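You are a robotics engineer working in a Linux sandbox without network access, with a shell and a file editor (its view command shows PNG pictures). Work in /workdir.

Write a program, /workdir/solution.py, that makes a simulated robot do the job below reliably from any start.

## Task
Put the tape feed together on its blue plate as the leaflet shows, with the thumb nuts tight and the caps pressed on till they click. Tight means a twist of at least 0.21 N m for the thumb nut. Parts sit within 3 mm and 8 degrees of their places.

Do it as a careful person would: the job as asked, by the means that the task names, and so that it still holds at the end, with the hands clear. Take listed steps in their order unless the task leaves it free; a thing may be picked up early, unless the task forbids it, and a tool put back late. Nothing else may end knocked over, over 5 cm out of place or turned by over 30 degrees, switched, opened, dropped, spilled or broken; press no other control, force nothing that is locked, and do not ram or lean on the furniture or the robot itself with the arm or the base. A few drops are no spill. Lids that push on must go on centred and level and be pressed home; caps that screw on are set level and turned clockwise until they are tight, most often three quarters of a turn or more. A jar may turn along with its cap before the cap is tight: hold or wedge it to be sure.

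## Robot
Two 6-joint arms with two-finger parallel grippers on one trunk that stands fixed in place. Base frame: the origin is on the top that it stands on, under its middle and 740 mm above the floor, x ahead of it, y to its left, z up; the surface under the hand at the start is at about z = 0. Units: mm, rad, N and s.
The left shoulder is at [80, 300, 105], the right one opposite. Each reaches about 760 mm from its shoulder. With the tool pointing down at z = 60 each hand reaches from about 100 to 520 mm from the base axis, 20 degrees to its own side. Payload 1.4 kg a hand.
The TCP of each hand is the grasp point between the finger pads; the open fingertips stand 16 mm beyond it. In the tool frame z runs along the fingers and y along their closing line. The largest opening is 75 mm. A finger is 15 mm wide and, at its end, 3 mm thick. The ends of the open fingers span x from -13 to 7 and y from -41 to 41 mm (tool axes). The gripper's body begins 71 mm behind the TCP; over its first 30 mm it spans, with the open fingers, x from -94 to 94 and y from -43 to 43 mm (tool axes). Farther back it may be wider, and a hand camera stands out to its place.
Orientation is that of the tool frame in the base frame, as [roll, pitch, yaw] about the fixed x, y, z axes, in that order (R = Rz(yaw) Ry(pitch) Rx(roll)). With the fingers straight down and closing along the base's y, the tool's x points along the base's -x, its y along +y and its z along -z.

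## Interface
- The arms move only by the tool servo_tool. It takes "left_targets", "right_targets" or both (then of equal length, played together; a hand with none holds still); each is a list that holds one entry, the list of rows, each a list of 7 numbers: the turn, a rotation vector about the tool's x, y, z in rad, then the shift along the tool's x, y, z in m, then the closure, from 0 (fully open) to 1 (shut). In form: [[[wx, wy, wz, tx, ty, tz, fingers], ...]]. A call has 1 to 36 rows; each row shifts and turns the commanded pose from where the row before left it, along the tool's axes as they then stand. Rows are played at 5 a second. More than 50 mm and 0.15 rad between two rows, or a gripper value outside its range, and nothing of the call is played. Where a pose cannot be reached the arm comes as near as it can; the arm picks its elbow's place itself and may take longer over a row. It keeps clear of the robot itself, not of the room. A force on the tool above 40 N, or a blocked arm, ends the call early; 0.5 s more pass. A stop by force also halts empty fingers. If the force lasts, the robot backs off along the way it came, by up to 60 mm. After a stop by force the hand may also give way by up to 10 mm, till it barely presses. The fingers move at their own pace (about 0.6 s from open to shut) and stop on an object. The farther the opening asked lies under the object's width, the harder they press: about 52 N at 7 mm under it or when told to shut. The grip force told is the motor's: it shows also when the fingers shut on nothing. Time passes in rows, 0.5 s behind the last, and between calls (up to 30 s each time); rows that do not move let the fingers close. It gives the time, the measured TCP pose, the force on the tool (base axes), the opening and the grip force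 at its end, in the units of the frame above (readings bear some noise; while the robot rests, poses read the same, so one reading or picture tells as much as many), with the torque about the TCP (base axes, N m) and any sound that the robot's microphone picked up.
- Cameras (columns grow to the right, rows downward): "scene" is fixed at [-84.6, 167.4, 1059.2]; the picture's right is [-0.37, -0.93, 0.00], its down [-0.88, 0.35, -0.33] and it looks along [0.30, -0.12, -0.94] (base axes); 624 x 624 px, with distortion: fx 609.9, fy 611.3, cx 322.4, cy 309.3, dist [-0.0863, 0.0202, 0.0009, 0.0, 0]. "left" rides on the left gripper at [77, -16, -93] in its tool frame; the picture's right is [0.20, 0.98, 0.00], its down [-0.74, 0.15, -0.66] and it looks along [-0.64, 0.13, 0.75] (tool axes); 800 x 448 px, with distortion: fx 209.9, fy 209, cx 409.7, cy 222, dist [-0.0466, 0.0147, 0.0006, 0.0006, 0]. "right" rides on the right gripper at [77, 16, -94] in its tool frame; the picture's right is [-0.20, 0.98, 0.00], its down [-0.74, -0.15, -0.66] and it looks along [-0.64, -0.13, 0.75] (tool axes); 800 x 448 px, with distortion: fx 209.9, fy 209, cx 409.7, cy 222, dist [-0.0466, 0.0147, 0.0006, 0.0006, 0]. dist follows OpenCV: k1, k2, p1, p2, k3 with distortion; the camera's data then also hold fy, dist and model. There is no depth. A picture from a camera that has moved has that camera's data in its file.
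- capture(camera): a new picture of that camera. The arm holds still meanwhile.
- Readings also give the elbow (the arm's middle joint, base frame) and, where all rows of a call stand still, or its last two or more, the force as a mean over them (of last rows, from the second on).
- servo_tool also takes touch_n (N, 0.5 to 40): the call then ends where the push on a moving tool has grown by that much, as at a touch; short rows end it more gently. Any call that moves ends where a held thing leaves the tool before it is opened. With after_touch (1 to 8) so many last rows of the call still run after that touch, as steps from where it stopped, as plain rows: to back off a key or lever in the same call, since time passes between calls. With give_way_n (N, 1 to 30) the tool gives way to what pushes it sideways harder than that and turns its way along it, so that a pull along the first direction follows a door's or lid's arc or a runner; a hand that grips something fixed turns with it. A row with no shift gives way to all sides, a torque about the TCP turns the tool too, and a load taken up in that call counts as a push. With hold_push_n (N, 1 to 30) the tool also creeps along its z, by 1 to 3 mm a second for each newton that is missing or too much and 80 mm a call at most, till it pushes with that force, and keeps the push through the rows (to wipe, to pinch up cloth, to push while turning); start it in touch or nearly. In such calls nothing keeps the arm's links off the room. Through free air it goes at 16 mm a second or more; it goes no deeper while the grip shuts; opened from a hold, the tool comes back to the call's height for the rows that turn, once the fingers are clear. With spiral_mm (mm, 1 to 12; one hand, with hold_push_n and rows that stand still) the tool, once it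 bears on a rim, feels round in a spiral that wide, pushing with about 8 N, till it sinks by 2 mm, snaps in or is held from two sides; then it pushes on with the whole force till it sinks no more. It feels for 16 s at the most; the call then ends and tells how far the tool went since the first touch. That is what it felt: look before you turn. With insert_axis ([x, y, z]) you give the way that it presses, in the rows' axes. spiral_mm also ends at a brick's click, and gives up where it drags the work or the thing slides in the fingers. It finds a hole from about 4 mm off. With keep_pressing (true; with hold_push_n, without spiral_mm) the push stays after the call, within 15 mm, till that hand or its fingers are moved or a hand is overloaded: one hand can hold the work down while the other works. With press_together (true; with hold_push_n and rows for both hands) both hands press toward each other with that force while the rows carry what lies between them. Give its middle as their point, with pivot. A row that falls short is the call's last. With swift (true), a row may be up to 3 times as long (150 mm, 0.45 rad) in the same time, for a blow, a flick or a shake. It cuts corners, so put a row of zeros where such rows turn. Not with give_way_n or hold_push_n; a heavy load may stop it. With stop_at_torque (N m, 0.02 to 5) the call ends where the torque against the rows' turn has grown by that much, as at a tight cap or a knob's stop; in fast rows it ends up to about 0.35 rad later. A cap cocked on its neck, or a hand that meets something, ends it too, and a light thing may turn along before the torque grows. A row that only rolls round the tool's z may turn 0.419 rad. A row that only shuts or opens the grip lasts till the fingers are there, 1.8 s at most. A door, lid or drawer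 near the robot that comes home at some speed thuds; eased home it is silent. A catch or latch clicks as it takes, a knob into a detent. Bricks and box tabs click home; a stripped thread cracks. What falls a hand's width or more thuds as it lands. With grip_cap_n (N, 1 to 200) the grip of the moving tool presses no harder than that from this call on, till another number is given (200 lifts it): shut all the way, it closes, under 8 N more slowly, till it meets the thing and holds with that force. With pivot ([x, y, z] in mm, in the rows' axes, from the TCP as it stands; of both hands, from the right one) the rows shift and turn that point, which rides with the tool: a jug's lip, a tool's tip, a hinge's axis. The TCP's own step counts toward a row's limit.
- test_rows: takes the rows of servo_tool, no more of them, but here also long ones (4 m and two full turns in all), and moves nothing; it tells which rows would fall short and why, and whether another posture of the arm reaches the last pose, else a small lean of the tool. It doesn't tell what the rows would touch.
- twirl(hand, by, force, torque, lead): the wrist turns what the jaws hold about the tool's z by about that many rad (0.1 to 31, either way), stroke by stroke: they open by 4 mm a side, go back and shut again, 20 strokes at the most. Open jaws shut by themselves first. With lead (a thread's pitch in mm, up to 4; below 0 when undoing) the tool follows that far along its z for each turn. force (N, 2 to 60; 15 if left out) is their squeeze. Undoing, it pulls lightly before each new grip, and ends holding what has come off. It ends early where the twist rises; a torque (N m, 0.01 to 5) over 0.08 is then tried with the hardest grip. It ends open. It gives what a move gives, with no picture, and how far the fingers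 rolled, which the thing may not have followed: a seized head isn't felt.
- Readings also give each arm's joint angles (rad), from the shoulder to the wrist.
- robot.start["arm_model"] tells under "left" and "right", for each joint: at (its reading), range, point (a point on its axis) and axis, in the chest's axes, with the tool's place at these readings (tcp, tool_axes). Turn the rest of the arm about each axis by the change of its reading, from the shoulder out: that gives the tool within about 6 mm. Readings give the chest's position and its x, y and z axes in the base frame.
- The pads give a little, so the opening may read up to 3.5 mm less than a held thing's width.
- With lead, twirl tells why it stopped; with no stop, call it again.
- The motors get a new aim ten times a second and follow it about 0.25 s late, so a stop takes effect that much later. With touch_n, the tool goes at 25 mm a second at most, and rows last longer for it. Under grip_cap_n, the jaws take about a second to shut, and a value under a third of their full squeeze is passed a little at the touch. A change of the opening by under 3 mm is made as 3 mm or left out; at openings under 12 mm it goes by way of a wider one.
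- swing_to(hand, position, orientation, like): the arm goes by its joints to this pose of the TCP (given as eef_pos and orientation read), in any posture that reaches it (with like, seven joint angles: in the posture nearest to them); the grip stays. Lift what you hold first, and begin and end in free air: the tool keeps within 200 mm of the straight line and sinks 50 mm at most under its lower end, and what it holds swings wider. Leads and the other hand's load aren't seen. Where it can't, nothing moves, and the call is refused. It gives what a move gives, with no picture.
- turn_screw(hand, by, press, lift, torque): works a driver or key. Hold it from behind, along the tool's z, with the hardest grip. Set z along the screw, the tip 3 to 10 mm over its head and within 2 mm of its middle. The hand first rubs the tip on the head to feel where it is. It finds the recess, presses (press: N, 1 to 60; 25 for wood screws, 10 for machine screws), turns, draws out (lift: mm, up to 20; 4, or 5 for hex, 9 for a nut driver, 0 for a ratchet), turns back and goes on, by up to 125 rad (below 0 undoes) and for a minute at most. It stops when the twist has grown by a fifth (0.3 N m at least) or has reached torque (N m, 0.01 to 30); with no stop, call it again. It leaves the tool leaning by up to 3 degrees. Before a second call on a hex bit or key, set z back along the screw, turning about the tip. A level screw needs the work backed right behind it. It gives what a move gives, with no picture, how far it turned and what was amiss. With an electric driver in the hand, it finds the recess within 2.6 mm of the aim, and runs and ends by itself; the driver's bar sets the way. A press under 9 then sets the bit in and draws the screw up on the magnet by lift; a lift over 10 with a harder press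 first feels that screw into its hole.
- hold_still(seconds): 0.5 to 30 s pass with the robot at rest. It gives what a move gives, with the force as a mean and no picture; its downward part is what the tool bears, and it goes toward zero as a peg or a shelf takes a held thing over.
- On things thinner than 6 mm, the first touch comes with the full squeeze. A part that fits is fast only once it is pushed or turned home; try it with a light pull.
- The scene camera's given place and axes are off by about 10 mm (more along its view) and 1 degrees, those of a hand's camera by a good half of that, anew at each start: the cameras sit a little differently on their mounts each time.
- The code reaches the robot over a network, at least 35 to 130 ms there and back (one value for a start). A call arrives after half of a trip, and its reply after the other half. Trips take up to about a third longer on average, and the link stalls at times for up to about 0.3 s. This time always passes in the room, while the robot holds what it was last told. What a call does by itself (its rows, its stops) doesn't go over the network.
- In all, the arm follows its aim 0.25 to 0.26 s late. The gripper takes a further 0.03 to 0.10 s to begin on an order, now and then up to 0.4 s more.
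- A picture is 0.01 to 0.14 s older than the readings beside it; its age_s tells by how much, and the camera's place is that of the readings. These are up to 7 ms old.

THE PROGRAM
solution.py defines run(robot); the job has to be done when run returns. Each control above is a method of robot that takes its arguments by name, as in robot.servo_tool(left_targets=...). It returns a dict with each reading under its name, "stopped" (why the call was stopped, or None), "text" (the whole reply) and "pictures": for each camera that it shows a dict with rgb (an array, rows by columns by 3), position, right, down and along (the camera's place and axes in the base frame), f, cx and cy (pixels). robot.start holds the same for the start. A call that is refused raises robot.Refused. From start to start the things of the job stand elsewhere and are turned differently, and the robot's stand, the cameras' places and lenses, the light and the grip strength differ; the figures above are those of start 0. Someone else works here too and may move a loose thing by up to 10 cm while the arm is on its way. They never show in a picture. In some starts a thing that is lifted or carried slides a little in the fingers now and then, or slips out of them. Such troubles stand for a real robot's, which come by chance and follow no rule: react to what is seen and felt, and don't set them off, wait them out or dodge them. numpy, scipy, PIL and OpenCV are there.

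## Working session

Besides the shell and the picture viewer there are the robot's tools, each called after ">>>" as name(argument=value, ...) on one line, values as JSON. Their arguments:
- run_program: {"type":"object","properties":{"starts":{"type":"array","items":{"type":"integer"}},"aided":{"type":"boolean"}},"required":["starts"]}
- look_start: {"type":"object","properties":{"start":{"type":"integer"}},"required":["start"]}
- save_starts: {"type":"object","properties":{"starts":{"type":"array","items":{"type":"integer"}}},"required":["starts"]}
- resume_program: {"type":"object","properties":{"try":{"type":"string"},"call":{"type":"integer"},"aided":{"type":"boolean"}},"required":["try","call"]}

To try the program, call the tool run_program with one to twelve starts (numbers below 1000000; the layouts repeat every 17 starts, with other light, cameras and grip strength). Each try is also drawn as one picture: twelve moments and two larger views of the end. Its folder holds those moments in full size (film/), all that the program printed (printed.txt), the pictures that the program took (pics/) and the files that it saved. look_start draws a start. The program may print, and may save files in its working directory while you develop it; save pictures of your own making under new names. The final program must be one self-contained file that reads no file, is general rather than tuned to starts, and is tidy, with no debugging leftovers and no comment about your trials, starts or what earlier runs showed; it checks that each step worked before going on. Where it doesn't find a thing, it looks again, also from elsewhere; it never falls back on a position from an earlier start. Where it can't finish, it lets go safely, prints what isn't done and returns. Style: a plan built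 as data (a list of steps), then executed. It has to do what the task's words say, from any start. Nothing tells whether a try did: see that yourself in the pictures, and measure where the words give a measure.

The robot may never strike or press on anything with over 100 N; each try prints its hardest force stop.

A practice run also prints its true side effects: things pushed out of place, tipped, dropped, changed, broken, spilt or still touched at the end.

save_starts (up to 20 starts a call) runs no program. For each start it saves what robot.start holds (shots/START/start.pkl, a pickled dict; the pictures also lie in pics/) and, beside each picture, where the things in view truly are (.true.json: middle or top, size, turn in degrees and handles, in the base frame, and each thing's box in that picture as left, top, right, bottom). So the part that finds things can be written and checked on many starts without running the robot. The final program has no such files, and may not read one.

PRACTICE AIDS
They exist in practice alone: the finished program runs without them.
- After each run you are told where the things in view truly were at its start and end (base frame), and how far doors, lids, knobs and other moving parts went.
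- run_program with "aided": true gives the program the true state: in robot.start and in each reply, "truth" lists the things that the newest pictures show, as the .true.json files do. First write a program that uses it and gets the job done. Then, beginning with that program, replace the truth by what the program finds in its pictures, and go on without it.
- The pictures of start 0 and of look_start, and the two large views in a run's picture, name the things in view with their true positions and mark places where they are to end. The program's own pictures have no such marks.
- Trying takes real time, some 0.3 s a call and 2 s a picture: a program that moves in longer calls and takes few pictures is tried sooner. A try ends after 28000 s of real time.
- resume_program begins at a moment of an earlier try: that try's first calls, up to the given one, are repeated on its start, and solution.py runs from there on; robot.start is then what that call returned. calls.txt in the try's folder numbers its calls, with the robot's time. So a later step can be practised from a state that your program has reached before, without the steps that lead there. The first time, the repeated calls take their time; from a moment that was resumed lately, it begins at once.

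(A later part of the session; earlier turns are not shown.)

>>> run_program(starts=[0], aided=true)

```text
start 0: the program ran to its end; ended at 1164 s after 732 calls; force stops 0; side effects: none; picture: runs/010_start0/film.png
truly, at the start (base frame, mm): brake washer middle [114.0, 108.0, 4.0], turned 109.0 degrees; reel platter middle [285.0, 305.0, 12.0], turned 174.0 degrees; small tape reel middle [453.0, 189.0, 10.0], turned 50.0 degrees; keeper disc middle [464.0, 294.0, 8.0], turned -148.0 degrees; roller bush middle [260.0, -160.0, 5.0], turned 135.0 degrees; roller bush middle [111.0, 37.0, 5.0], turned -130.0 degrees; drive roller middle [477.0, -39.0, 11.0], turned -42.0 degrees; pinch roller middle [417.0, -405.0, 11.0], turned -48.0 degrees; roller bridge middle [239.0, -259.0, 5.0], turned -94.0 degrees; guide roller middle [214.0, 27.0, 12.0], turned 155.0 degrees; guide roller middle [425.0, -146.0, 12.0], turned 112.0 degrees; tape guide middle [495.0, -343.0, 20.0], turned -175.0 degrees; thumb nut middle [340.0, -162.0, 8.0], turned 16.0 degrees; thumb nut middle [479.0, -277.0, 8.0], turned -10.0 degrees; thumb nut middle [191.0, -109.0, 8.0], turned 74.0 degrees; post cap middle [215.0, -201.0, 8.0], turned -176.0 degrees
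truly, at the end (base frame, mm): reel platter middle [380.0, 100.0, 31.0], turned 140.0 degrees; small tape reel middle [380.0, 100.0, 32.0], turned 97.0 degrees; keeper disc middle [380.0, 101.0, 51.0], turned -179.0 degrees; drive roller middle [337.0, -46.0, 33.0], turned -35.0 degrees; pinch roller middle [392.0, -47.0, 33.0], turned 4.0 degrees; roller bridge middle [364.0, -46.0, 50.0], turned -92.0 degrees; guide roller middle [410.0, 8.0, 32.0], turned 146.0 degrees; guide roller middle [317.0, 39.0, 32.0], turned -126.0 degrees; tape guide middle [366.0, -96.0, 32.0], turned -91.0 degrees; thumb nut middle [392.0, -46.0, 62.0], turned 11.0 degrees; thumb nut middle [338.0, -46.0, 63.0], turned 107.0 degrees; thumb nut middle [380.0, 100.0, 66.0], turned 65.0 degrees; post cap middle [410.0, 8.0, 53.0], turned -141.0 degrees; post cap middle [317.0, 38.0, 53.0], turned 135.0 degrees; long partition middle [229.0, 485.0, 17.0], turned -90.0 degrees; long partition middle [263.0, 485.0, 17.0], turned -90.0 degrees
```

```bash
cd /workdir; grep -E "^[a-zA-Z]|>>|cap z|BLOCK" runs/010_start0/log.txt | cut -c1-250; awk '/^thumb nut/{n++} n==1' runs/010_start0/log.txt | cut -c1-150 | head -70
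```

```text
left [ 0.1 -0.2 -0.6 -2.3 -0.1 -0.8  0.2 -0.2  0.5  0. ] [378.6  19.1   0. ]
right [-0.7 -0.3 -0.4 -2.1 -1.7 -3.1  0.3 -0.3  0.6  0.2] [379.2  19.    0. ]
bush right cost 0.9 lean 0.12 yaws 0.6 0.6 1.2s
bush right cost 1.3 lean 0.00 yaws 1.4 1.8 0.8s
brake washer left cost 0.4 lean 0.12 yaws -1.3 -0.5 0.4s
platter left cost 0.4 lean 0.12 yaws 0.0 -0.5 0.4s
pinch roller right cost 0.7 lean 0.24 yaws -0.3 0.6 0.4s
drive roller right cost 3.5 lean 0.24 yaws 0.0 0.2 0.7s
guide roller right cost 0.9 lean 0.24 yaws 1.1 1.0 1.2s
guide roller right cost 1.2 lean 0.12 yaws -1.2 0.9 0.7s
reel left cost 0.9 lean 0.12 yaws -1.4 -0.5 0.5s
bridge right cost 4.4 lean 0.12 yaws -0.1 -0.0 0.1s
keeper left cost 0.4 lean 0.12 yaws -0.0 -0.5 0.4s
tape guide right cost 3.0 lean 0.24 yaws -1.5 -0.0 0.1s
cap right cost 0.8 lean 0.12 yaws 0.2 0.9 1.0s
    >> None ['heard: snap']
   cap z=45.6 t 460.1 miss [-0.8 -0.6 -0.  -0.1  0.1  0. ] lag [-5.7 -6.7 11. ] F [-3.6, -3.7, 14.2] T [0.06, -0.1, -0.03] op 16.8 51.8
   cap z=44.9 t 461.1 miss [-0.1 -1.4 -0.  -0.3  0.2 -0.1] lag [-5.8 -8.1 13.3] F [-0.1, -0.1, 21.7] T [0.07, -0.03, -0.05] op 16.8 51.9
cap left cost 1.5 lean 0.36 yaws -1.3 -0.7 0.5s
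    >> None ['heard: snap']
   cap z=45.4 t 497.2 miss [-1.1  0.5 -0.  -0.3 -0.4 -0.1] lag [-6.4  5.   8.2] F [-1.2, 1.2, 13.6] T [-0.07, -0.03, 0.05] op 16.8 51.6
   cap z=44.7 t 498.2 miss [-1.3  0.4 -0.  -0.2 -0.2 -0.2] lag [-7.7  5.5 10.4] F [-5.4, 4.7, 14.4] T [-0.11, -0.12, 0.02] op 16.8 52.1
   cap z=43.9 t 499.2 miss [-1.1  0.5  0.   0.3  0.3 -0.1] lag [-8.8  6.  12.7] F [-7.0, 5.7, 20.9] T [-0.18, -0.17, 0.03] op 16.8 52.4
thumb nut right cost 0.4 lean 0.12 yaws 0.1 0.7 0.9s
    >> stopped in row 28 (right hand): the torque grew by the amount asked; the commanded pose is now the measured one ['stopped in row 28 (right hand): the torque grew by the amount asked; the commanded pose is now the measured one']
thumb nut left cost 0.4 lean 0.12 yaws -1.3 -0.5 0.9s
    >> stopped in row 8 (left hand): the torque grew by the amount asked; the commanded pose is now the measured one ['stopped in row 8 (left hand): the torque grew by the amount asked; the commanded pose is now the measured one']
thumb nut right cost 0.7 lean 0.24 yaws 0.5 0.6 0.4s
   BLOCKED at 68.3
   BLOCKED at 67.8
    >> stopped in row 11 (right hand): the held thing left the tool; the commanded pose is now the measured one ['stopped in row 11 (right hand): the held thing left the tool; the commanded pose is now the measured one']
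thumb nut right cost 0.4 lean 0.12 yaws 0.1 0.7 0.9s
   seen [11.8 -3.6 -1.6] 0.92 1.00 1.00
   at t 515.6 miss [-0.9  0.1 -0.8  0.   0.3 -0.2] lag [-2.9 -1.2  1.6] F [-0.5, -1.0, 0.8] T [0.02, 0.1, -0.01] op 51.8 0.2
   seen [ 1.6  2.4 -1.6] 0.86 1.00 1.00
   shut t 517.2 miss [-0.2  0.1 -2.2 -0.1  0.1 -0.1] lag [-2.2 -1.2  0.2] F [3.6, 0.8, 3.3] T [-0.01, 0.02, -0.04] op 26.4 51.8
   held [-1.6 -0.3 20.4] [-0.7 -0.3 -0.  -0.  -1.6  0. ] 0.92 1.00 0.81
   held [-2.  -0.4 20.6] [-0.3 -0.   0.3 -0.  -0.5  0. ] 0.90 1.00 0.81
   plate [ 2.2  0.1 -1.1]
   aimed 1 t 523.5 miss [-0.5  0.1  1.2 -0.1 -0.1 -0.3] lag [-2.1 -3.3  1.9] F [-1.2, -1.1, 0.6] T [-0.02, 0.07, 0.03] op 26.4 52.1
   down z=68.4 t 524.5 miss [ 0.4  0.5  0.  -0.2 -0.  -0.3] lag [-1.7 -2.8  2.8] F [-0.4, 0.6, 1.2] T [0.01, 0.02, 0.02] op 26.4 52.1
   down z=62.6 t 525.4 miss [-0.5  0.   0.  -0.2  0.3 -0.3] lag [-2.3 -2.7  3. ] F [2.6, 2.5, 8.1] T [-0.01, 0.01, -0.04] op 26.4 52.1
   down z=61.0 t 526.6 miss [-0.8 -0.1 -0.   0.5 -0.5 -0.3] lag [-3.  -2.9 11.2] F [1.0, 2.4, 21.1] T [-0.03, -0.07, -0.05] op 26.4 51.9
   range .########################################
   stroke 1.9 t 530.6 miss [-1.8 -0.1  0.5  0.7  0.3  2.1] lag [-1.9 -0.   1.8] F [1.9, 2.4, 5.3] T [-0.11, -0.22, 0.06] op 26.4 52.0
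      truth [338.0, -46.0, 70.0] -82.0 0 [62.0, 77.0]
   back t 539.1 miss [ 0.2 -0.9  0.4  0.3 -0.3 -1.3] lag [ 0.1 -0.9  0.2] F [1.6, 1.5, -0.2] T [0.0, -0.06, -0.04] op 45.2 0.0
   stroke 5.7 t 547.7 miss [-2.4  1.1 -1.1  1.   0.4  1.2] lag [-2.5  1.1  0.2] F [0.9, 2.3, -0.5] T [0.1, -0.23, 0.05] op 27.0 30.3
      truth [338.0, -46.0, 69.0] 59.0 0 [61.0, 76.0]
   back t 556.1 miss [ 0.2 -2.4 -0.5  0.1 -0.2 -1.9] lag [ 0.1 -2.4 -0.6] F [-1.3, -0.5, -0.4] T [0.02, -0.03, 0.01] op 46.0 0.0
   stroke 9.6 t 565.2 miss [-2.1  1.5 -0.5  1.3  0.6  2.1] lag [-2.3  1.6  0.8] F [0.4, 3.6, 2.7] T [0.05, -0.17, 0.06] op 26.8 29.7
      truth [338.0, -46.0, 68.0] -166.0 0 [61.0, 76.0]
   back t 573.7 miss [ 1.2 -2.6 -1.3  0.2 -0.5 -2. ] lag [ 1.  -2.6 -1.4] F [2.4, 2.2, 0.5] T [0.0, -0.02, -0.02] op 45.8 0.1
   stroke 13.5 t 582.8 miss [-2.8  1.  -0.4  1.3  0.2  1.9] lag [-2.9  1.1  0.8] F [2.2, 3.2, 3.7] T [-0.04, -0.07, 0.04] op 26.8 29.2
      truth [338.0, -46.0, 67.0] -26.0 0 [60.0, 75.0]
   back t 591.4 miss [ 1.6 -2.5 -1.8  0.2 -0.6 -2. ] lag [ 1.4 -2.5 -2. ] F [3.2, 3.0, 0.0] T [0.01, -0.03, -0.03] op 45.6 0.0
   stroke 17.3 t 601.2 miss [-2.7  1.6 -0.6  1.8  0.5  2. ] lag [-2.8  1.7  0.6] F [0.8, 3.8, 4.3] T [0.0, -0.22, 0.04] op 27.2 30.9
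      truth [338.0, -46.0, 67.0] 111.0 0 [59.0, 74.0]
   back t 609.9 miss [ 1.  -3.8 -3.1  0.2 -0.5 -1.1] lag [ 0.8 -3.8 -3.2] F [0.6, 1.8, -1.1] T [0.03, -0.03, -0.02] op 45.2 0.1
   stroke 21.2 t 620.3 miss [-2.1  0.1 -2.5  1.3  0.3  1.8] lag [-2.2  0.2 -1.2] F [1.5, 4.1, 2.9] T [-0.11, -0.06, 0.02] op 26.4 30.6
      truth [338.0, -46.0, 66.0] -112.0 0 [58.0, 73.0]
   back t 628.8 miss [ 1.4 -4.1 -3.4  0.1 -0.5 -1.9] lag [ 1.2 -4.1 -3.5] F [2.1, 2.9, 0.3] T [0.02, -0.07, 0.01] op 45.6 0.1
   stroke 25.1 t 638.8 miss [-2.7  0.8 -2.3  1.8  0.4  1.2] lag [-2.8  0.9 -1.1] F [1.9, 3.6, 3.9] T [-0.01, 0.0, 0.05] op 27.0 30.2
      truth [338.0, -46.0, 65.0] 27.0 0 [57.0, 72.0]
   back t 647.2 miss [ 3.2 -8.3 -2.7 -0.5 -1.1 -2.2] lag [ 3.1 -8.2 -2.8] F [2.6, 1.7, 1.8] T [0.02, -0.06, -0.07] op 46.0 0.0
   stroke 29.0 t 656.9 miss [-1.8 -0.6 -2.7  1.5  0.4  1.4] lag [-1.9 -0.5 -1.4] F [1.0, 1.4, 5.6] T [0.11, -0.15, 0.05] op 26.6 29.1
      truth [338.0, -46.0, 64.0] 159.0 0 [57.0, 72.0]
   back t 665.3 miss [ 4.1 -9.6 -3.2 -0.9 -1.5 -2.5] lag [ 4.  -9.5 -3.1] F [2.2, 0.6, 3.5] T [0.09, -0.09, -0.07] op 45.6 0.0
   stroke 32.8 t 676.2 miss [-1.5 -1.4 -3.6  1.2  0.1  2. ] lag [-1.6 -1.3 -2.3] F [0.9, 1.4, 2.4] T [0.16, -0.24, 0.08] op 26.8 30.3
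      truth [338.0, -46.0, 63.0] -59.0 0 [56.0, 71.0]
   back t 684.7 miss [  5.7 -12.7  -2.3  -1.6  -1.9  -2.3] lag [  5.6 -12.5  -2.2] F [2.1, 0.0, 6.1] T [0.12, -0.12, -0.06] op 45.6 0.0
    >> stopped in row 28 (right hand): the torque grew by the amount asked; the commanded pose is now the measured one ['stopped in row 28 (right hand
   stroke 35.9 t 696.8 miss [-1.  -2.2 -3.2  1.3 -1.4 48.3] lag [0. 0. 0.] F [-3.5, 0.3, -0.7] T [-0.4, 0.15, -0.01] op 27.2 26.4
   more t 697.9 miss [-0.  -1.5 -3.1  1.7 -0.5  0.8] lag [ 0.1 -0.1  0.1] F [2.4, 4.2, 4.4] T [-0.38, 0.06, 0.08] op 27.0 30.5
   more t 699.1 miss [ 0.1 -1.6 -3.   1.6 -0.6 -0.1] lag [ 0.3 -0.2  0.2] F [2.2, 3.1, 3.0] T [-0.23, -0.06, 0.21] op 27.0 30.4
   more t 700.3 miss [ 0.2 -1.7 -3.1  1.9 -0.6 -1.8] lag [ 0.4 -0.4  0. ] F [-1.8, -1.7, 0.5] T [-0.39, 0.02, 0.3] op 27.2 30.6
      truth [338.0, -46.0, 63.0] 107.0 0 [55.0, 70.0]
   open t 702.3 miss  lag [-1.6 -1.5 -0.5] F [0.7, 0.4, -0.1] T [0.0, 0.01, 0.04] op 37.2 0.1
```

```bash
cd /workdir; wc -l src/*.py dev/*.py; cat mk.sh
```

```text
   219 src/a_geometry.py
    80 src/b_kit.py
   200 src/c_vision.py
   136 src/d_model.py
   143 src/e_hand.py
    90 src/f_bench.py
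    49 src/g_plan.py
    41 dev/ba.py
    79 dev/base.py
    89 dev/e1.py
   107 dev/e2.py
   102 dev/ef.py
    33 dev/exp.py
    70 dev/fing2.py
    44 dev/kin.py
    15 dev/lib.py
    13 dev/p1.py
    45 dev/p10.py
    20 dev/p2.py
    17 dev/p3.py
    40 dev/p4.py
    34 dev/p5.py
    16 dev/p6.py
    24 dev/p7.py
    39 dev/p8.py
    27 dev/p9.py
    28 dev/parts.py
    16 dev/sv.py
    32 dev/t1.py
    20 dev/t10.py
    11 dev/t2.py
    11 dev/t3.py
    22 dev/t4.py
    23 dev/t5.py
    20 dev/t6.py
    18 dev/t7.py
    13 dev/t8.py
    23 dev/t9.py
    23 dev/vw.py
  2032 total
#!/bin/bash
cd /workdir; cat src/*.py "$@" > solution.py; python -c "import ast;ast.parse(open('solution.py').read())"
```

```bash
cd /workdir; cat src/a_geometry.py src/b_kit.py src/c_vision.py
```

```text
"""Puts the tape feed together on its blue plate, in the order of the leaflet.

Lengths are in mm and angles in rad. Things are found by fitting their outlines to the pictures.
The plate, whose shape is known, serves to work out where each hand truly is.
"""
import itertools
from dataclasses import dataclass, field
from functools import cached_property

import cv2
import numpy as np

UP = np.array([0.0, 0.0, 1.0])
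AMPLE = 20.0


# ---------------------------------------------------------------- poses and shapes

def turn(vector):
    """Rotation matrix of a rotation vector."""
    return cv2.Rodrigues(np.asarray(vector, float))[0]


def turn_vector(R):
    """Rotation vector of a rotation matrix."""
    axis = np.array([R[2, 1] - R[1, 2], R[0, 2] - R[2, 0], R[1, 0] - R[0, 1]]) / 2
    sine, cosine = np.linalg.norm(axis), (np.trace(R) - 1) / 2
    if cosine < -0.99:
        return cv2.Rodrigues(R)[0].ravel()
    return axis * (np.arctan2(sine, cosine) / sine if sine > 1e-9 else 1.0)


def turn_onto(a, b):
    """The shortest rotation that takes the unit vector a to the unit vector b."""
    axis = np.cross(a, b)
    sine = np.linalg.norm(axis)
    return turn(axis / sine * np.arctan2(sine, a @ b)) if sine > 1e-9 else np.eye(3)


def wrap(angle, period=2 * np.pi):
    return (angle + period / 2) % period - period / 2


def unit(v):
    return v / np.maximum(np.linalg.norm(v, axis=-1, keepdims=True), 1e-9)


def flat_gap(a, b):
    """Distance between two points as seen from above."""
    return float(np.hypot(a[0] - b[0], a[1] - b[1]))


class Pose:
    """A rigid placing: a @ b chains two of them, and pose(points) maps points."""

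    def __init__(self, p=(0, 0, 0), R=None):
        self.p = np.array(p, float)
        self.R = np.eye(3) if R is None else R

    @staticmethod
    def upright(p, yaw=0.0):
        return Pose(p, turn(UP * yaw))

    def __call__(self, points):
        return np.asarray(points, float) @ self.R.T + self.p

    def __matmul__(self, other):
        return Pose(self(other.p), self.R @ other.R)

    @property
    def inverse(self):
        return Pose(-self.p @ self.R, self.R.T)

    @property
    def yaw(self):
        return float(np.arctan2(-self.R[0, 1], self.R[1, 1]))

    @property
    def tilt(self):
        return float(np.arccos(np.clip(self.R[2, 2], -1, 1)))

    def shifted(self, by):
        return Pose(self.p + by, self.R)

    def nudged(self, twist):
        """Shifted by twist[:3] and turned by twist[3:] about its own origin, in the outer axes."""
        return Pose(self.p + twist[:3], turn(twist[3:]) @ self.R)

    def twist_to(self, other):
        return np.r_[other.p - self.p, turn_vector(other.R @ self.R.T)]


def segment(a, b, step):
    """Points and tangents along a straight edge."""
    a, b = np.array(a, float), np.array(b, float)
    count = max(1, int(np.linalg.norm(b - a) / step))
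    points = a + (b - a) * ((np.arange(count) + 0.5) / count)[:, None]
    return points, np.tile(unit(b - a), (count, 1))


def circle(x, y, z, r, step):
    """Points and tangents round a level circle."""
    count = max(10, int(2 * np.pi * r / step))
    angle = np.arange(count) * 2 * np.pi / count
    c, s = np.cos(angle), np.sin(angle)
    return np.c_[x + r * c, y + r * s, np.full(count, z)], np.c_[-s, c, np.zeros(count)]


@dataclass(frozen=True)
class Drum:
    """An upright cylinder."""
    r: float
    z0: float
    z1: float
    x: float = 0.0
    y: float = 0.0

    def distance(self, points):
        radial = np.hypot(points[:, 0] - self.x, points[:, 1] - self.y) - self.r
        axial = np.maximum(self.z0 - points[:, 2], points[:, 2] - self.z1)
        return np.hypot(np.maximum(radial, 0), np.maximum(axial, 0)) + np.minimum(np.maximum(radial, axial), 0)

    def cuts(self, eye, points, swell):
        """Which of the lines from the eye to the points pass through it."""
        o, d = eye[:2] - (self.x, self.y), points - eye + 1e-9
        a, b = (d[:, :2] ** 2).sum(1), d[:, :2] @ o
        square = b * b - a * (o @ o - (self.r + swell) ** 2)
        root = np.sqrt(np.maximum(square, 0))
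        ends = (np.array([[self.z0 - swell], [self.z1 + swell]]) - eye[2]) / d[:, 2]
        enter = np.maximum(np.maximum((-b - root) / a, ends.min(0)), 0)
        leave = np.minimum(np.minimum((root - b) / a, ends.max(0)), 1)
        return (square > 0) & (enter < leave)

    def edges(self, eye, step):
        found = [circle(self.x, self.y, z, self.r, step) for z in (self.z0, self.z1)]
        away = flat_gap(eye, (self.x, self.y))
        if away > self.r and self.z1 - self.z0 > 5:
            for sign in (-1, 1):
                angle = np.arctan2(eye[1] - self.y, eye[0] - self.x) + sign * np.arccos(self.r / away)
                x, y = self.x + self.r * np.cos(angle), self.y + self.r * np.sin(angle)
                found.append(segment((x, y, self.z0), (x, y, self.z1), step * 1.5))
        return found


class Prism:
    """A convex solid between two level rectangles, each given as (x0, x1, y0, y1, z)."""

    def __init__(self, one, other):
        self.corners = np.array([[(x0, y0, z), (x1, y0, z), (x1, y1, z), (x0, y1, z)]
                                 for x0, x1, y0, y1, z in (one, other)], float)
        a, b = self.corners
        self.z1 = max(one[4], other[4])
        normals = np.vstack([np.cross(np.roll(a, -1, 0) - a, b - a), UP, UP])
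        anchors = np.vstack([a, a[0], b[0]])
        inward = ((self.corners.mean((0, 1)) - anchors) * normals).sum(1) > 0
        self.normals = unit(np.where(inward[:, None], -normals, normals))
        self.offsets = (self.normals * anchors).sum(1)

    def distance(self, points):
        return (points @ self.normals.T - self.offsets).max(1)

    def cuts(self, eye, points, swell):
        """Which of the lines from the eye to the points pass through it."""
        rate = (points - eye) @ self.normals.T + 1e-9
        meet = (self.offsets + swell - self.normals @ eye) / rate
        return np.where(rate < 0, meet, 0).max(1) < np.minimum(np.where(rate > 0, meet, 1).min(1), 1)

    def edges(self, eye, step):
        a, b = self.corners
        return [segment(p, q, step) for i in range(4)
                for p, q in ((a[i - 1], a[i]), (b[i - 1], b[i]), (a[i], b[i]))]


def block(x0, x1, y0, y1, z0, z1):
    return Prism((x0, x1, y0, y1, z0), (x0, x1, y0, y1, z1))


@dataclass(eq=False)
class Shape:
    """Solids in their own frame, the colour they show and the circles (x, y, z, r) drawn on them."""
    solids: list
    hue: str = 'black'
    marks: list = field(default_factory=list)

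    @cached_property
    def points(self):
        return self.edges(np.zeros(3), 7)[0]

    @cached_property
    def bounds(self):
        return self.points.min(0), self.points.max(0)

    def cuts(self, eye, points, swell):
        return np.any([solid.cuts(eye, points, swell) for solid in self.solids], axis=0)

    def edges(self, eye, step):
        found = [edge for solid in self.solids for edge in solid.edges(eye, step)]
        found += [circle(*mark, step) for mark in self.marks]
        return np.vstack([edge[0] for edge in found]), np.vstack([edge[1] for edge in found])


@dataclass(eq=False)
class Body:
    """A shape that stands somewhere."""
    shape: Shape
    pose: Pose

    def gap(self, points, floor):
        """How near the nearest of the points comes to those of its solids that rise above the floor."""
        local, (low, high) = self.pose.inverse(points), self.shape.bounds
        local = local[((local > low - AMPLE) & (local < high + AMPLE)).all(1)]
        solids = [solid for solid in self.shape.solids if len(local) and self.pose.p[2] + solid.z1 > floor]
        return min([AMPLE] + [solid.distance(local).min() for solid in solids])

    def cuts(self, eye, points, swell):
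        back = self.pose.inverse
        return self.shape.cuts(back(eye), back(points), swell)


# ---------------------------------------------------------------- the kit and the gripper

# Colours as (log red/green, log blue/green, log brightness) against the green top, each with its spread.
HUES = {
    'top': ((0.0, -0.01, -0.15), (0.05, 0.06, 0.6)),
    'blue': ((0.03, 0.30, 0.0), (0.04, 0.06, 0.6)),
    'steel': ((0.12, 0.20, 0.5), (0.03, 0.04, 0.35)),
    'black': ((0.12, 0.19, -0.85), (0.08, 0.09, 0.3)),
    'white': ((0.15, 0.11, 0.6), (0.03, 0.035, 0.35)),
    'cream': ((0.2, -0.02, 0.55), (0.04, 0.06, 0.4)),
    'brass': ((0.3, -0.75, 0.3), (0.13, 0.28, 0.6)),
    'orange': ((0.78, -0.5, 0.4), (0.12, 0.16, 0.5)),
    'green': ((-0.52, -0.18, -0.3), (0.16, 0.08, 0.5)),
    'red': ((1.0, 0.05, 0.2), (0.25, 0.12, 0.5)),
}

DECK = 12.0
SPINDLE, NEAR_GUIDE, FAR_GUIDE = (15.2, 80.75), (-48.25, 18.2), (45.35, -12.0)
NEAR_AXLE, FAR_AXLE, PINS = (-27.1, -66.3), (27.3, -66.3), ((-19.2, -116.7), (19.2, -116.7))
PLATE = Shape([block(-74.9, 74.9, -130, 130, 0, DECK), block(-11.6, 11.6, 130, 152.4, 0, 4.2),
               block(-11.6, 11.6, -152.4, -130, 0, 4.2), Drum(3.8, DECK, 74.9, *SPINDLE)]
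              + [Drum(r, DECK, z, *at) for at in (NEAR_GUIDE, FAR_GUIDE) for r, z in ((8.8, 19.9), (3.8, 53.5))]
              + [Drum(r, DECK, z, *at) for at in (NEAR_AXLE, FAR_AXLE) for r, z in ((6.4, 44.2), (3.8, 70.4))]
              + [Drum(2.8, DECK, 27, *at) for at in PINS], 'blue')


@dataclass(eq=False)
class Kind(Shape):
    """A kind of part: how many there are, how wide it is where it is gripped, and how high the fingertips go."""
    name: str = ''
    count: int = 1
    width: float = 0.0
    tips: float = 2.0
    round: bool = True


WASHER = Kind([Drum(20.05, 0, 8)], 'red', [(0, 0, 8, 4.5)], 'brake washer', 1, 40, 1.5)
PLATTER = Kind([Drum(39.2, 2.6, 3), Drum(12, 3, 23)], 'steel', [(0, 0, 23, 4.5)], 'platter', 1, 24, 7)
REEL = Kind([Drum(28.8, 0, 19)], 'cream', [(0, 0, 19, 15)], 'reel', 1, 57.5, 4)
KEEPER = Kind([Drum(35, 0, 3), Drum(11.8, 3, 16)], 'black', [(0, 0, 16, 4.5)], 'keeper', 1, 23.5, 5.5)
BUSH = Kind([Drum(11.9, 0, 10)], 'brass', [(0, 0, 10, 7.1)], 'bush', 2, 24, 2)
DRIVE_ROLLER = Kind([Drum(25.6, 0, 22)], 'green', [(0, 0, 22, 13.7), (0, 0, 22, 7.1)], 'drive roller', 1, 51, 5)
PINCH_ROLLER = Kind([Drum(25.6, 0, 22)], 'orange', [(0, 0, 22, 13.7), (0, 0, 22, 7.1)], 'pinch roller', 1, 51, 5)
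BRIDGE = Kind([block(-43.8, 43.8, -13, 13, 9.4, 10)], 'steel', [(x, 0, 10, 4.6) for x in (-27.1, 27.1)],
              'bridge', 1, 26, 2, False)
GUIDE_ROLLER = Kind([Drum(16, 0, 2), Drum(12, 2, 22), Drum(16, 22, 24)], 'white', [(0, 0, 24, 4.5)],
                    'guide roller', 2, 32, 1)
TAPE_GUIDE = Kind([block(-28.2, 28.2, -9, 9, 0, 20), block(-11, -2.3, -9, 9, 20, 40), block(2.3, 11, -9, 9, 20, 40)],
                  'brass', [(x, 0, 20, 3.6) for x in (-19.2, 19.2)], 'tape guide', 1, 18, 8, False)
NUT = Kind([Drum(7, 0, 4.8), Drum(13.7, 4.8, 15)], 'brass', [(0, 0, 15, 4.15)], 'thumb nut', 3, 27.5, 4)
CAP = Kind([Drum(8.85, 0, 12.8)], 'red', [], 'cap', 2, 17.7, 2)
KINDS = (WASHER, PLATTER, REEL, KEEPER, BUSH, DRIVE_ROLLER, PINCH_ROLLER, BRIDGE, GUIDE_ROLLER, TAPE_GUIDE, NUT, CAP)

# A finger in the tool frame, from its tip up: z, x of its far edge, y of its inner and outer face.
FINGER_LEVELS = ((16, -4.2, 0.1, 2.56), (0, -18.5, 0.16, 5.45), (-11.7, -29.1, 0.94, 7.54),
                 (-32, -47.3, 2.17, 15.97), (-54, -75, 3.3, 25.1), (-71, -94, 3.3, 25.1))
FINGER_FRONT, FINGER_TIP, WIDEST = 7.0, 16.0, 75.0


def fingers(opening, levels=FINGER_LEVELS):
    """Both fingers in the tool frame."""
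    def section(level, sign):
        z, far, inner, outer = level
        return far, FINGER_FRONT, sign * (opening / 2 + inner), sign * (opening / 2 + outer), z
    return Shape([Prism(section(a, sign), section(b, sign)) for sign in (-1, 1) for a, b in zip(levels, levels[1:])])



def gripper_points(opening):
    """Points on the fingers, the gripper's body, its camera and the wrist, in the tool frame."""
    levels, points = np.array(FINGER_LEVELS[::-1]), []
    for z in (16, 12, 7, 1, -6, -13, -21, -30, -39, -48, -58):
        far, inner, outer = (np.interp(z, levels[:, 0], levels[:, i]) for i in (1, 2, 3))
        points += [(x, sign * (opening / 2 + y), z) for x in np.linspace(far, FINGER_FRONT, int((19 - far) / 7))
                   for y in (inner, outer) for sign in (-1, 1)]
    points += itertools.product(range(-96, 17, 14), range(-63, 64, 14), [-70])
    points += itertools.product((-96, 16), (-63, 0, 63), [-100])
    points += itertools.product((45, 60, 75, 90, 105), (-35, -18, 0, 18, 35), (-80, -125))
    return np.vstack([points] + [circle(-42, 0, z, 45, 25)[0] for z in (-130, -170, -210)])

# ---------------------------------------------------------------- pictures

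def camera_pose(picture):
    """The camera's pose as the picture tells it."""
    u, _, v = np.linalg.svd(np.array([picture['right'], picture['down'], picture['along']], float).T)
    return Pose(picture['position'], u @ v)


def stiffness(shift, spin):
    """Information matrix of a pose that is known to within these spreads (one, or one per axis)."""
    return np.diag(1 / np.r_[np.broadcast_to(shift, 3), np.broadcast_to(spin, 3)] ** 2)


def sample(image, pixels):
    pixels = pixels.astype(np.float32)
    return cv2.remap(image, pixels[..., 0], pixels[..., 1], cv2.INTER_LINEAR, borderMode=cv2.BORDER_REPLICATE)


class Shot:
    """A picture, where it was taken from, and which colour each pixel shows."""

    def __init__(self, picture, pose):
        self.pose = pose
        self.focal = np.array([picture['f'], picture.get('fy', picture['f'])], float)
        self.centre = np.array([picture['cx'], picture['cy']], float)
        self.distortion = np.r_[np.array(picture.get('dist', []), float), np.zeros(5)][:5]
        rgb = np.asarray(picture['rgb'], np.float32)
        self.size = np.array(rgb.shape[1::-1])
        self.tone = (rgb / 255) ** 1.6
        self.hues = self._classify(np.log(cv2.GaussianBlur(rgb, (0, 0), 0.7) + 3))

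    def _classify(self, logs):
        x, y = np.meshgrid(np.arange(60.0, 560, 8), np.arange(-480.0, 360, 8))
        pixels = self.project(np.stack([x, y, 0 * x], -1))
        top = sample(logs, pixels)[self.shows(pixels)]
        if len(top) < 50:
            top = logs[::8, ::8].reshape(-1, 3)
        green = top[:, 1] - (top[:, 0] + top[:, 2]) / 2
        logs = logs - np.median(top[green > np.percentile(green, 85) - 0.07], axis=0)
        red, green, blue = cv2.split(logs)
        traits = red - green, blue - green, np.maximum(np.maximum(red, green), blue)
        best, hues = np.full(red.shape, 16, np.float32), np.full(red.shape, -1, np.int8)
        for index, (means, spreads) in enumerate(HUES.values()):
            gap = sum(((trait - mean) / spread) ** 2 for trait, mean, spread in zip(traits, means, spreads))
            hues[gap < best] = index
            best = np.minimum(best, gap)
        return hues

    def mask(self, hue):
        return (self.hues == list(HUES).index(hue)).astype(np.float32)

    def project(self, points):
        local = (points - self.pose.p) @ self.pose.R
        x, y = (np.clip(local[..., i] / np.maximum(local[..., 2], 1e-3), -4, 4) for i in (0, 1))
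        k1, k2, p1, p2, k3 = self.distortion
        r2 = x * x + y * y
        gain = 1 + r2 * (k1 + r2 * (k2 + r2 * k3))
        bent = np.stack([x * gain + 2 * p1 * x * y + p2 * (r2 + 2 * x * x),
                         y * gain + p1 * (r2 + 2 * y * y) + 2 * p2 * x * y], -1)
        return np.where(local[..., 2:] > 1, bent * self.focal + self.centre, -1e4)

    def on_level(self, pixels, z):
        """Where the lines of sight of these pixels meet the level z; not a number where they never do."""
        matrix = np.array([[self.focal[0], 0, self.centre[0]], [0, self.focal[1], self.centre[1]], [0, 0, 1]])
        flat = cv2.undistortPointsIter(np.asarray(pixels, float).reshape(-1, 1, 2), matrix, self.distortion,
                                       None, None, (cv2.TERM_CRITERIA_COUNT, 30, 0))[:, 0]
        rays = np.c_[flat, np.ones(len(flat))] @ self.pose.R.T
        return self.pose.p + rays * ((z - self.pose.p[2]) / np.where(rays[:, 2] < -0.05, rays[:, 2], np.nan))[:, None]

    def shows(self, pixels, margin=3):
        return ((pixels > margin) & (pixels < self.size - 1 - margin)).all(-1)


class Outline:
    """Points on those edges of a body that a shot should show, each with the direction across its edge.

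    On the silhouette that direction points outward.
    """

    def __init__(self, shot, body, screens):
        shape, eye = body.shape, body.pose.inverse(shot.pose.p)
        pixel = np.linalg.norm(eye) / shot.focal[0]
        points, tangents = shape.edges(eye, 1.6 * pixel)
        world = body.pose(points)
        pixels = shot.project(world)
        keep = shot.shows(pixels, 4) & ~shape.cuts(eye, points, -0.25)
        self.expected = int(keep.sum())
        for screen in screens:
            keep &= ~screen.cuts(shot.pose.p, world + 4 * unit(shot.pose.p - world), pixel)
        self.points, self.pixels, world = points[keep], pixels[keep], world[keep]
        across = unit(np.cross(tangents[keep], self.points - eye)) * pixel
        hits = [shape.cuts(eye, eye + 3 * (self.points + by * across - eye), 0) for by in (0.2, -0.2, 2.5, -2.5)]
        self.rim = hits[0] != hits[1]
        across[hits[0] & self.rim] *= -1
        along = shot.project(world + 0.1 * tangents[keep] @ body.pose.R.T) - self.pixels
        self.weights = np.minimum(np.linalg.norm(along, axis=1) * 10 * pixel, 1) * (self.rim | (hits[2] & hits[3]))
        self.normals = unit(along[:, ::-1] * (-1, 1))
        outward = shot.project(body.pose(self.points + across)) - self.pixels
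        self.normals[(outward * self.normals).sum(1) < 0] *= -1

    def profiles(self, image, steps):
        lines = self.pixels[:, None] + self.normals[:, None] * steps[:, None]
        sideways = (self.normals[:, ::-1] * (-0.8, 0.8))[:, None]
        return (sample(image, lines - sideways) + sample(image, lines) + sample(image, lines + sideways)) / 3

    def colour_steps(self, mask, reach):
        """How far out from each silhouette point the body's colour ends, and how clearly."""
        steps = np.arange(-reach - 3.0, reach + 3.5)
        sums = np.cumsum(np.pad(self.profiles(mask, steps), ((0, 0), (1, 0))), axis=1)
        drops = (sums[:, 3:-4] - sums[:, :-7] - sums[:, 7:] + sums[:, 4:-3]) / 3
        best = (drops - 0.3 * np.abs(steps[3:-3]) / reach).argmax(1)
        return steps[3:-3][best], self.rim * (drops[np.arange(len(best)), best] > 0.5)

    def sharp_steps(self, tone, reach):
        """How far across from each point the picture has an edge, to a fraction of a pixel, and how clearly."""
        steps = np.arange(-reach - 1.75, reach + 2, 0.5)
        lines = self.profiles(tone, steps)
        slopes = np.linalg.norm(lines[:, 3:] - lines[:, :-3], axis=2)
        middles, rows = steps[:-3] + 0.75, np.arange(len(lines))
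        peaks = (slopes[:, 2:-2] >= slopes[:, 1:-3]) & (slopes[:, 2:-2] >= slopes[:, 3:-1])
        score = peaks * slopes[:, 2:-2] * np.exp(-(middles[2:-2] / reach) ** 2 * 1.5)
        best = score.argmax(1) + 2
        before, peak, after = (slopes[rows, best + i] for i in (-2, 0, 2))
        offsets = middles[best] + np.clip(0.5 * (after - before) / np.maximum(2 * peak - before - after, 1e-6), -0.6, 0.6)
        contrast = peak / (np.linalg.norm(lines[rows, best + 1] + lines[rows, best + 2], axis=1) / 2 + 0.06)
        return offsets, peaks.any(1) * np.clip((contrast - 0.06) / 0.12, 0, 1)


@dataclass
class Fit:
    """A pose that was fitted to a picture, and how well the picture bears it out."""
    pose: Pose
    information: np.ndarray
    support: float = 0.0
    colour: float = 0.0
    share: float = 0.0


def fit_body(shot, body, prior, screens=(), coarse=(5,), fine=(2.5, 1.5, 1.5), start=None, select=None):
    """Moves a body till its edges lie on those in the picture: by its colour first, then finely.

    coarse and fine tell how many pixels to search in each round. The prior holds the body to where it was given,
    and select may rule out points of its shape.
    """
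    pose, mask = start or body.pose, shot.mask(body.shape.hue)
    for stage, reach in enumerate((*coarse, *fine)):
        outline = Outline(shot, Body(body.shape, pose), screens)
        if len(outline.points) < 8:
            return Fit(body.pose, np.zeros((6, 6)))
        wanted = outline.weights * (select(outline.points) if select else 1)
        sides = outline.profiles(mask, np.array([-3.0, -2, 2, 3]))
        coloured = sides[:, :2].max(1) > sides[:, 2:].min(1) + 0.3
        if stage < len(coarse):
            offsets, trust = outline.colour_steps(mask, reach)
        else:
            offsets, trust = outline.sharp_steps(shot.tone, reach)
            trust = trust * np.where(outline.rim & ~coloured, 0.15, 1)
        targets, swell = outline.pixels + outline.normals * offsets[:, None], 0.0
        for _ in range(4):
            world = pose(outline.points)
            pixels = shot.project(world)
            misses = ((targets - pixels) * outline.normals).sum(1) - swell * outline.rim
            rates = ((shot.project(world[:, None] + 0.01 * np.eye(3)) - pixels[:, None]) * outline.normals[:, None]).sum(2) * 100
            rates = np.c_[rates, np.cross(world - pose.p, rates), outline.rim]
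            weights = wanted * trust / ((reach / 4) ** 2 + misses ** 2) / 3
            seen = rates.T @ (rates * weights[:, None])
            seen[6, 6] += 1 / 0.12 ** 2
            pull = rates.T @ (weights * misses) + np.r_[prior @ pose.twist_to(body.pose), -swell / 0.12 ** 2]
            step = np.linalg.solve(seen + np.pad(prior, (0, 1)), pull)
            pose, swell = pose.nudged(step[:6]), swell + step[6]
    return Fit(pose, seen[:6, :6] - np.outer(seen[:6, 6], seen[6, :6]) / seen[6, 6],
               support=float(wanted @ ((np.abs(misses) < 0.75) & (trust > 0.02)) / max(wanted.sum(), 1e-6)),
               colour=float(wanted @ (outline.rim & coloured) / max(wanted @ outline.rim, 1e-6)),
               share=len(outline.points) / max(outline.expected, 1))


def best_fit(shot, body, prior, screens=(), reach=8):
    """The better of two fits: one that goes by the body's colour first, and one by edges alone."""
    coarse = [by for by in (reach, reach / 2.5) if by > 4]
    return max(fit_body(shot, body, prior, screens, coarse), fit_body(shot, body, prior, screens, (), (5, 3, 2, 1.5, 1.5)),
               key=lambda fit: fit.support)


def find_plate(shot):
    """The plate's rough pose in a view from above, or None."""
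    x, y = np.meshgrid(np.arange(0.0, 700, 2), np.arange(-600.0, 600, 2))
    grid = np.stack([x, y, np.full_like(x, DECK)], -1)
    pixels = shot.project(grid)
    blue = (cv2.blur(sample(shot.mask('blue'), pixels) * shot.shows(pixels), (5, 5)) > 0.5).astype(np.uint8)
    blue = cv2.morphologyEx(blue, cv2.MORPH_OPEN, np.ones((7, 7), np.uint8))
    count, labels = cv2.connectedComponents(blue)
    found = []
    for label in range(1, count):
        middle, (a, b), angle = cv2.minAreaRect(grid[labels == label][:, :2].astype(np.float32))
        misfit = abs(min(a, b) - 150) + abs(max(a, b) - 260)
        if misfit < 50:
            found.append((misfit, Pose.upright((*middle, 0), wrap(np.radians(angle + 90 * (a > b)), np.pi))))
    return min(found, key=lambda entry: entry[0])[1] if found else None
```

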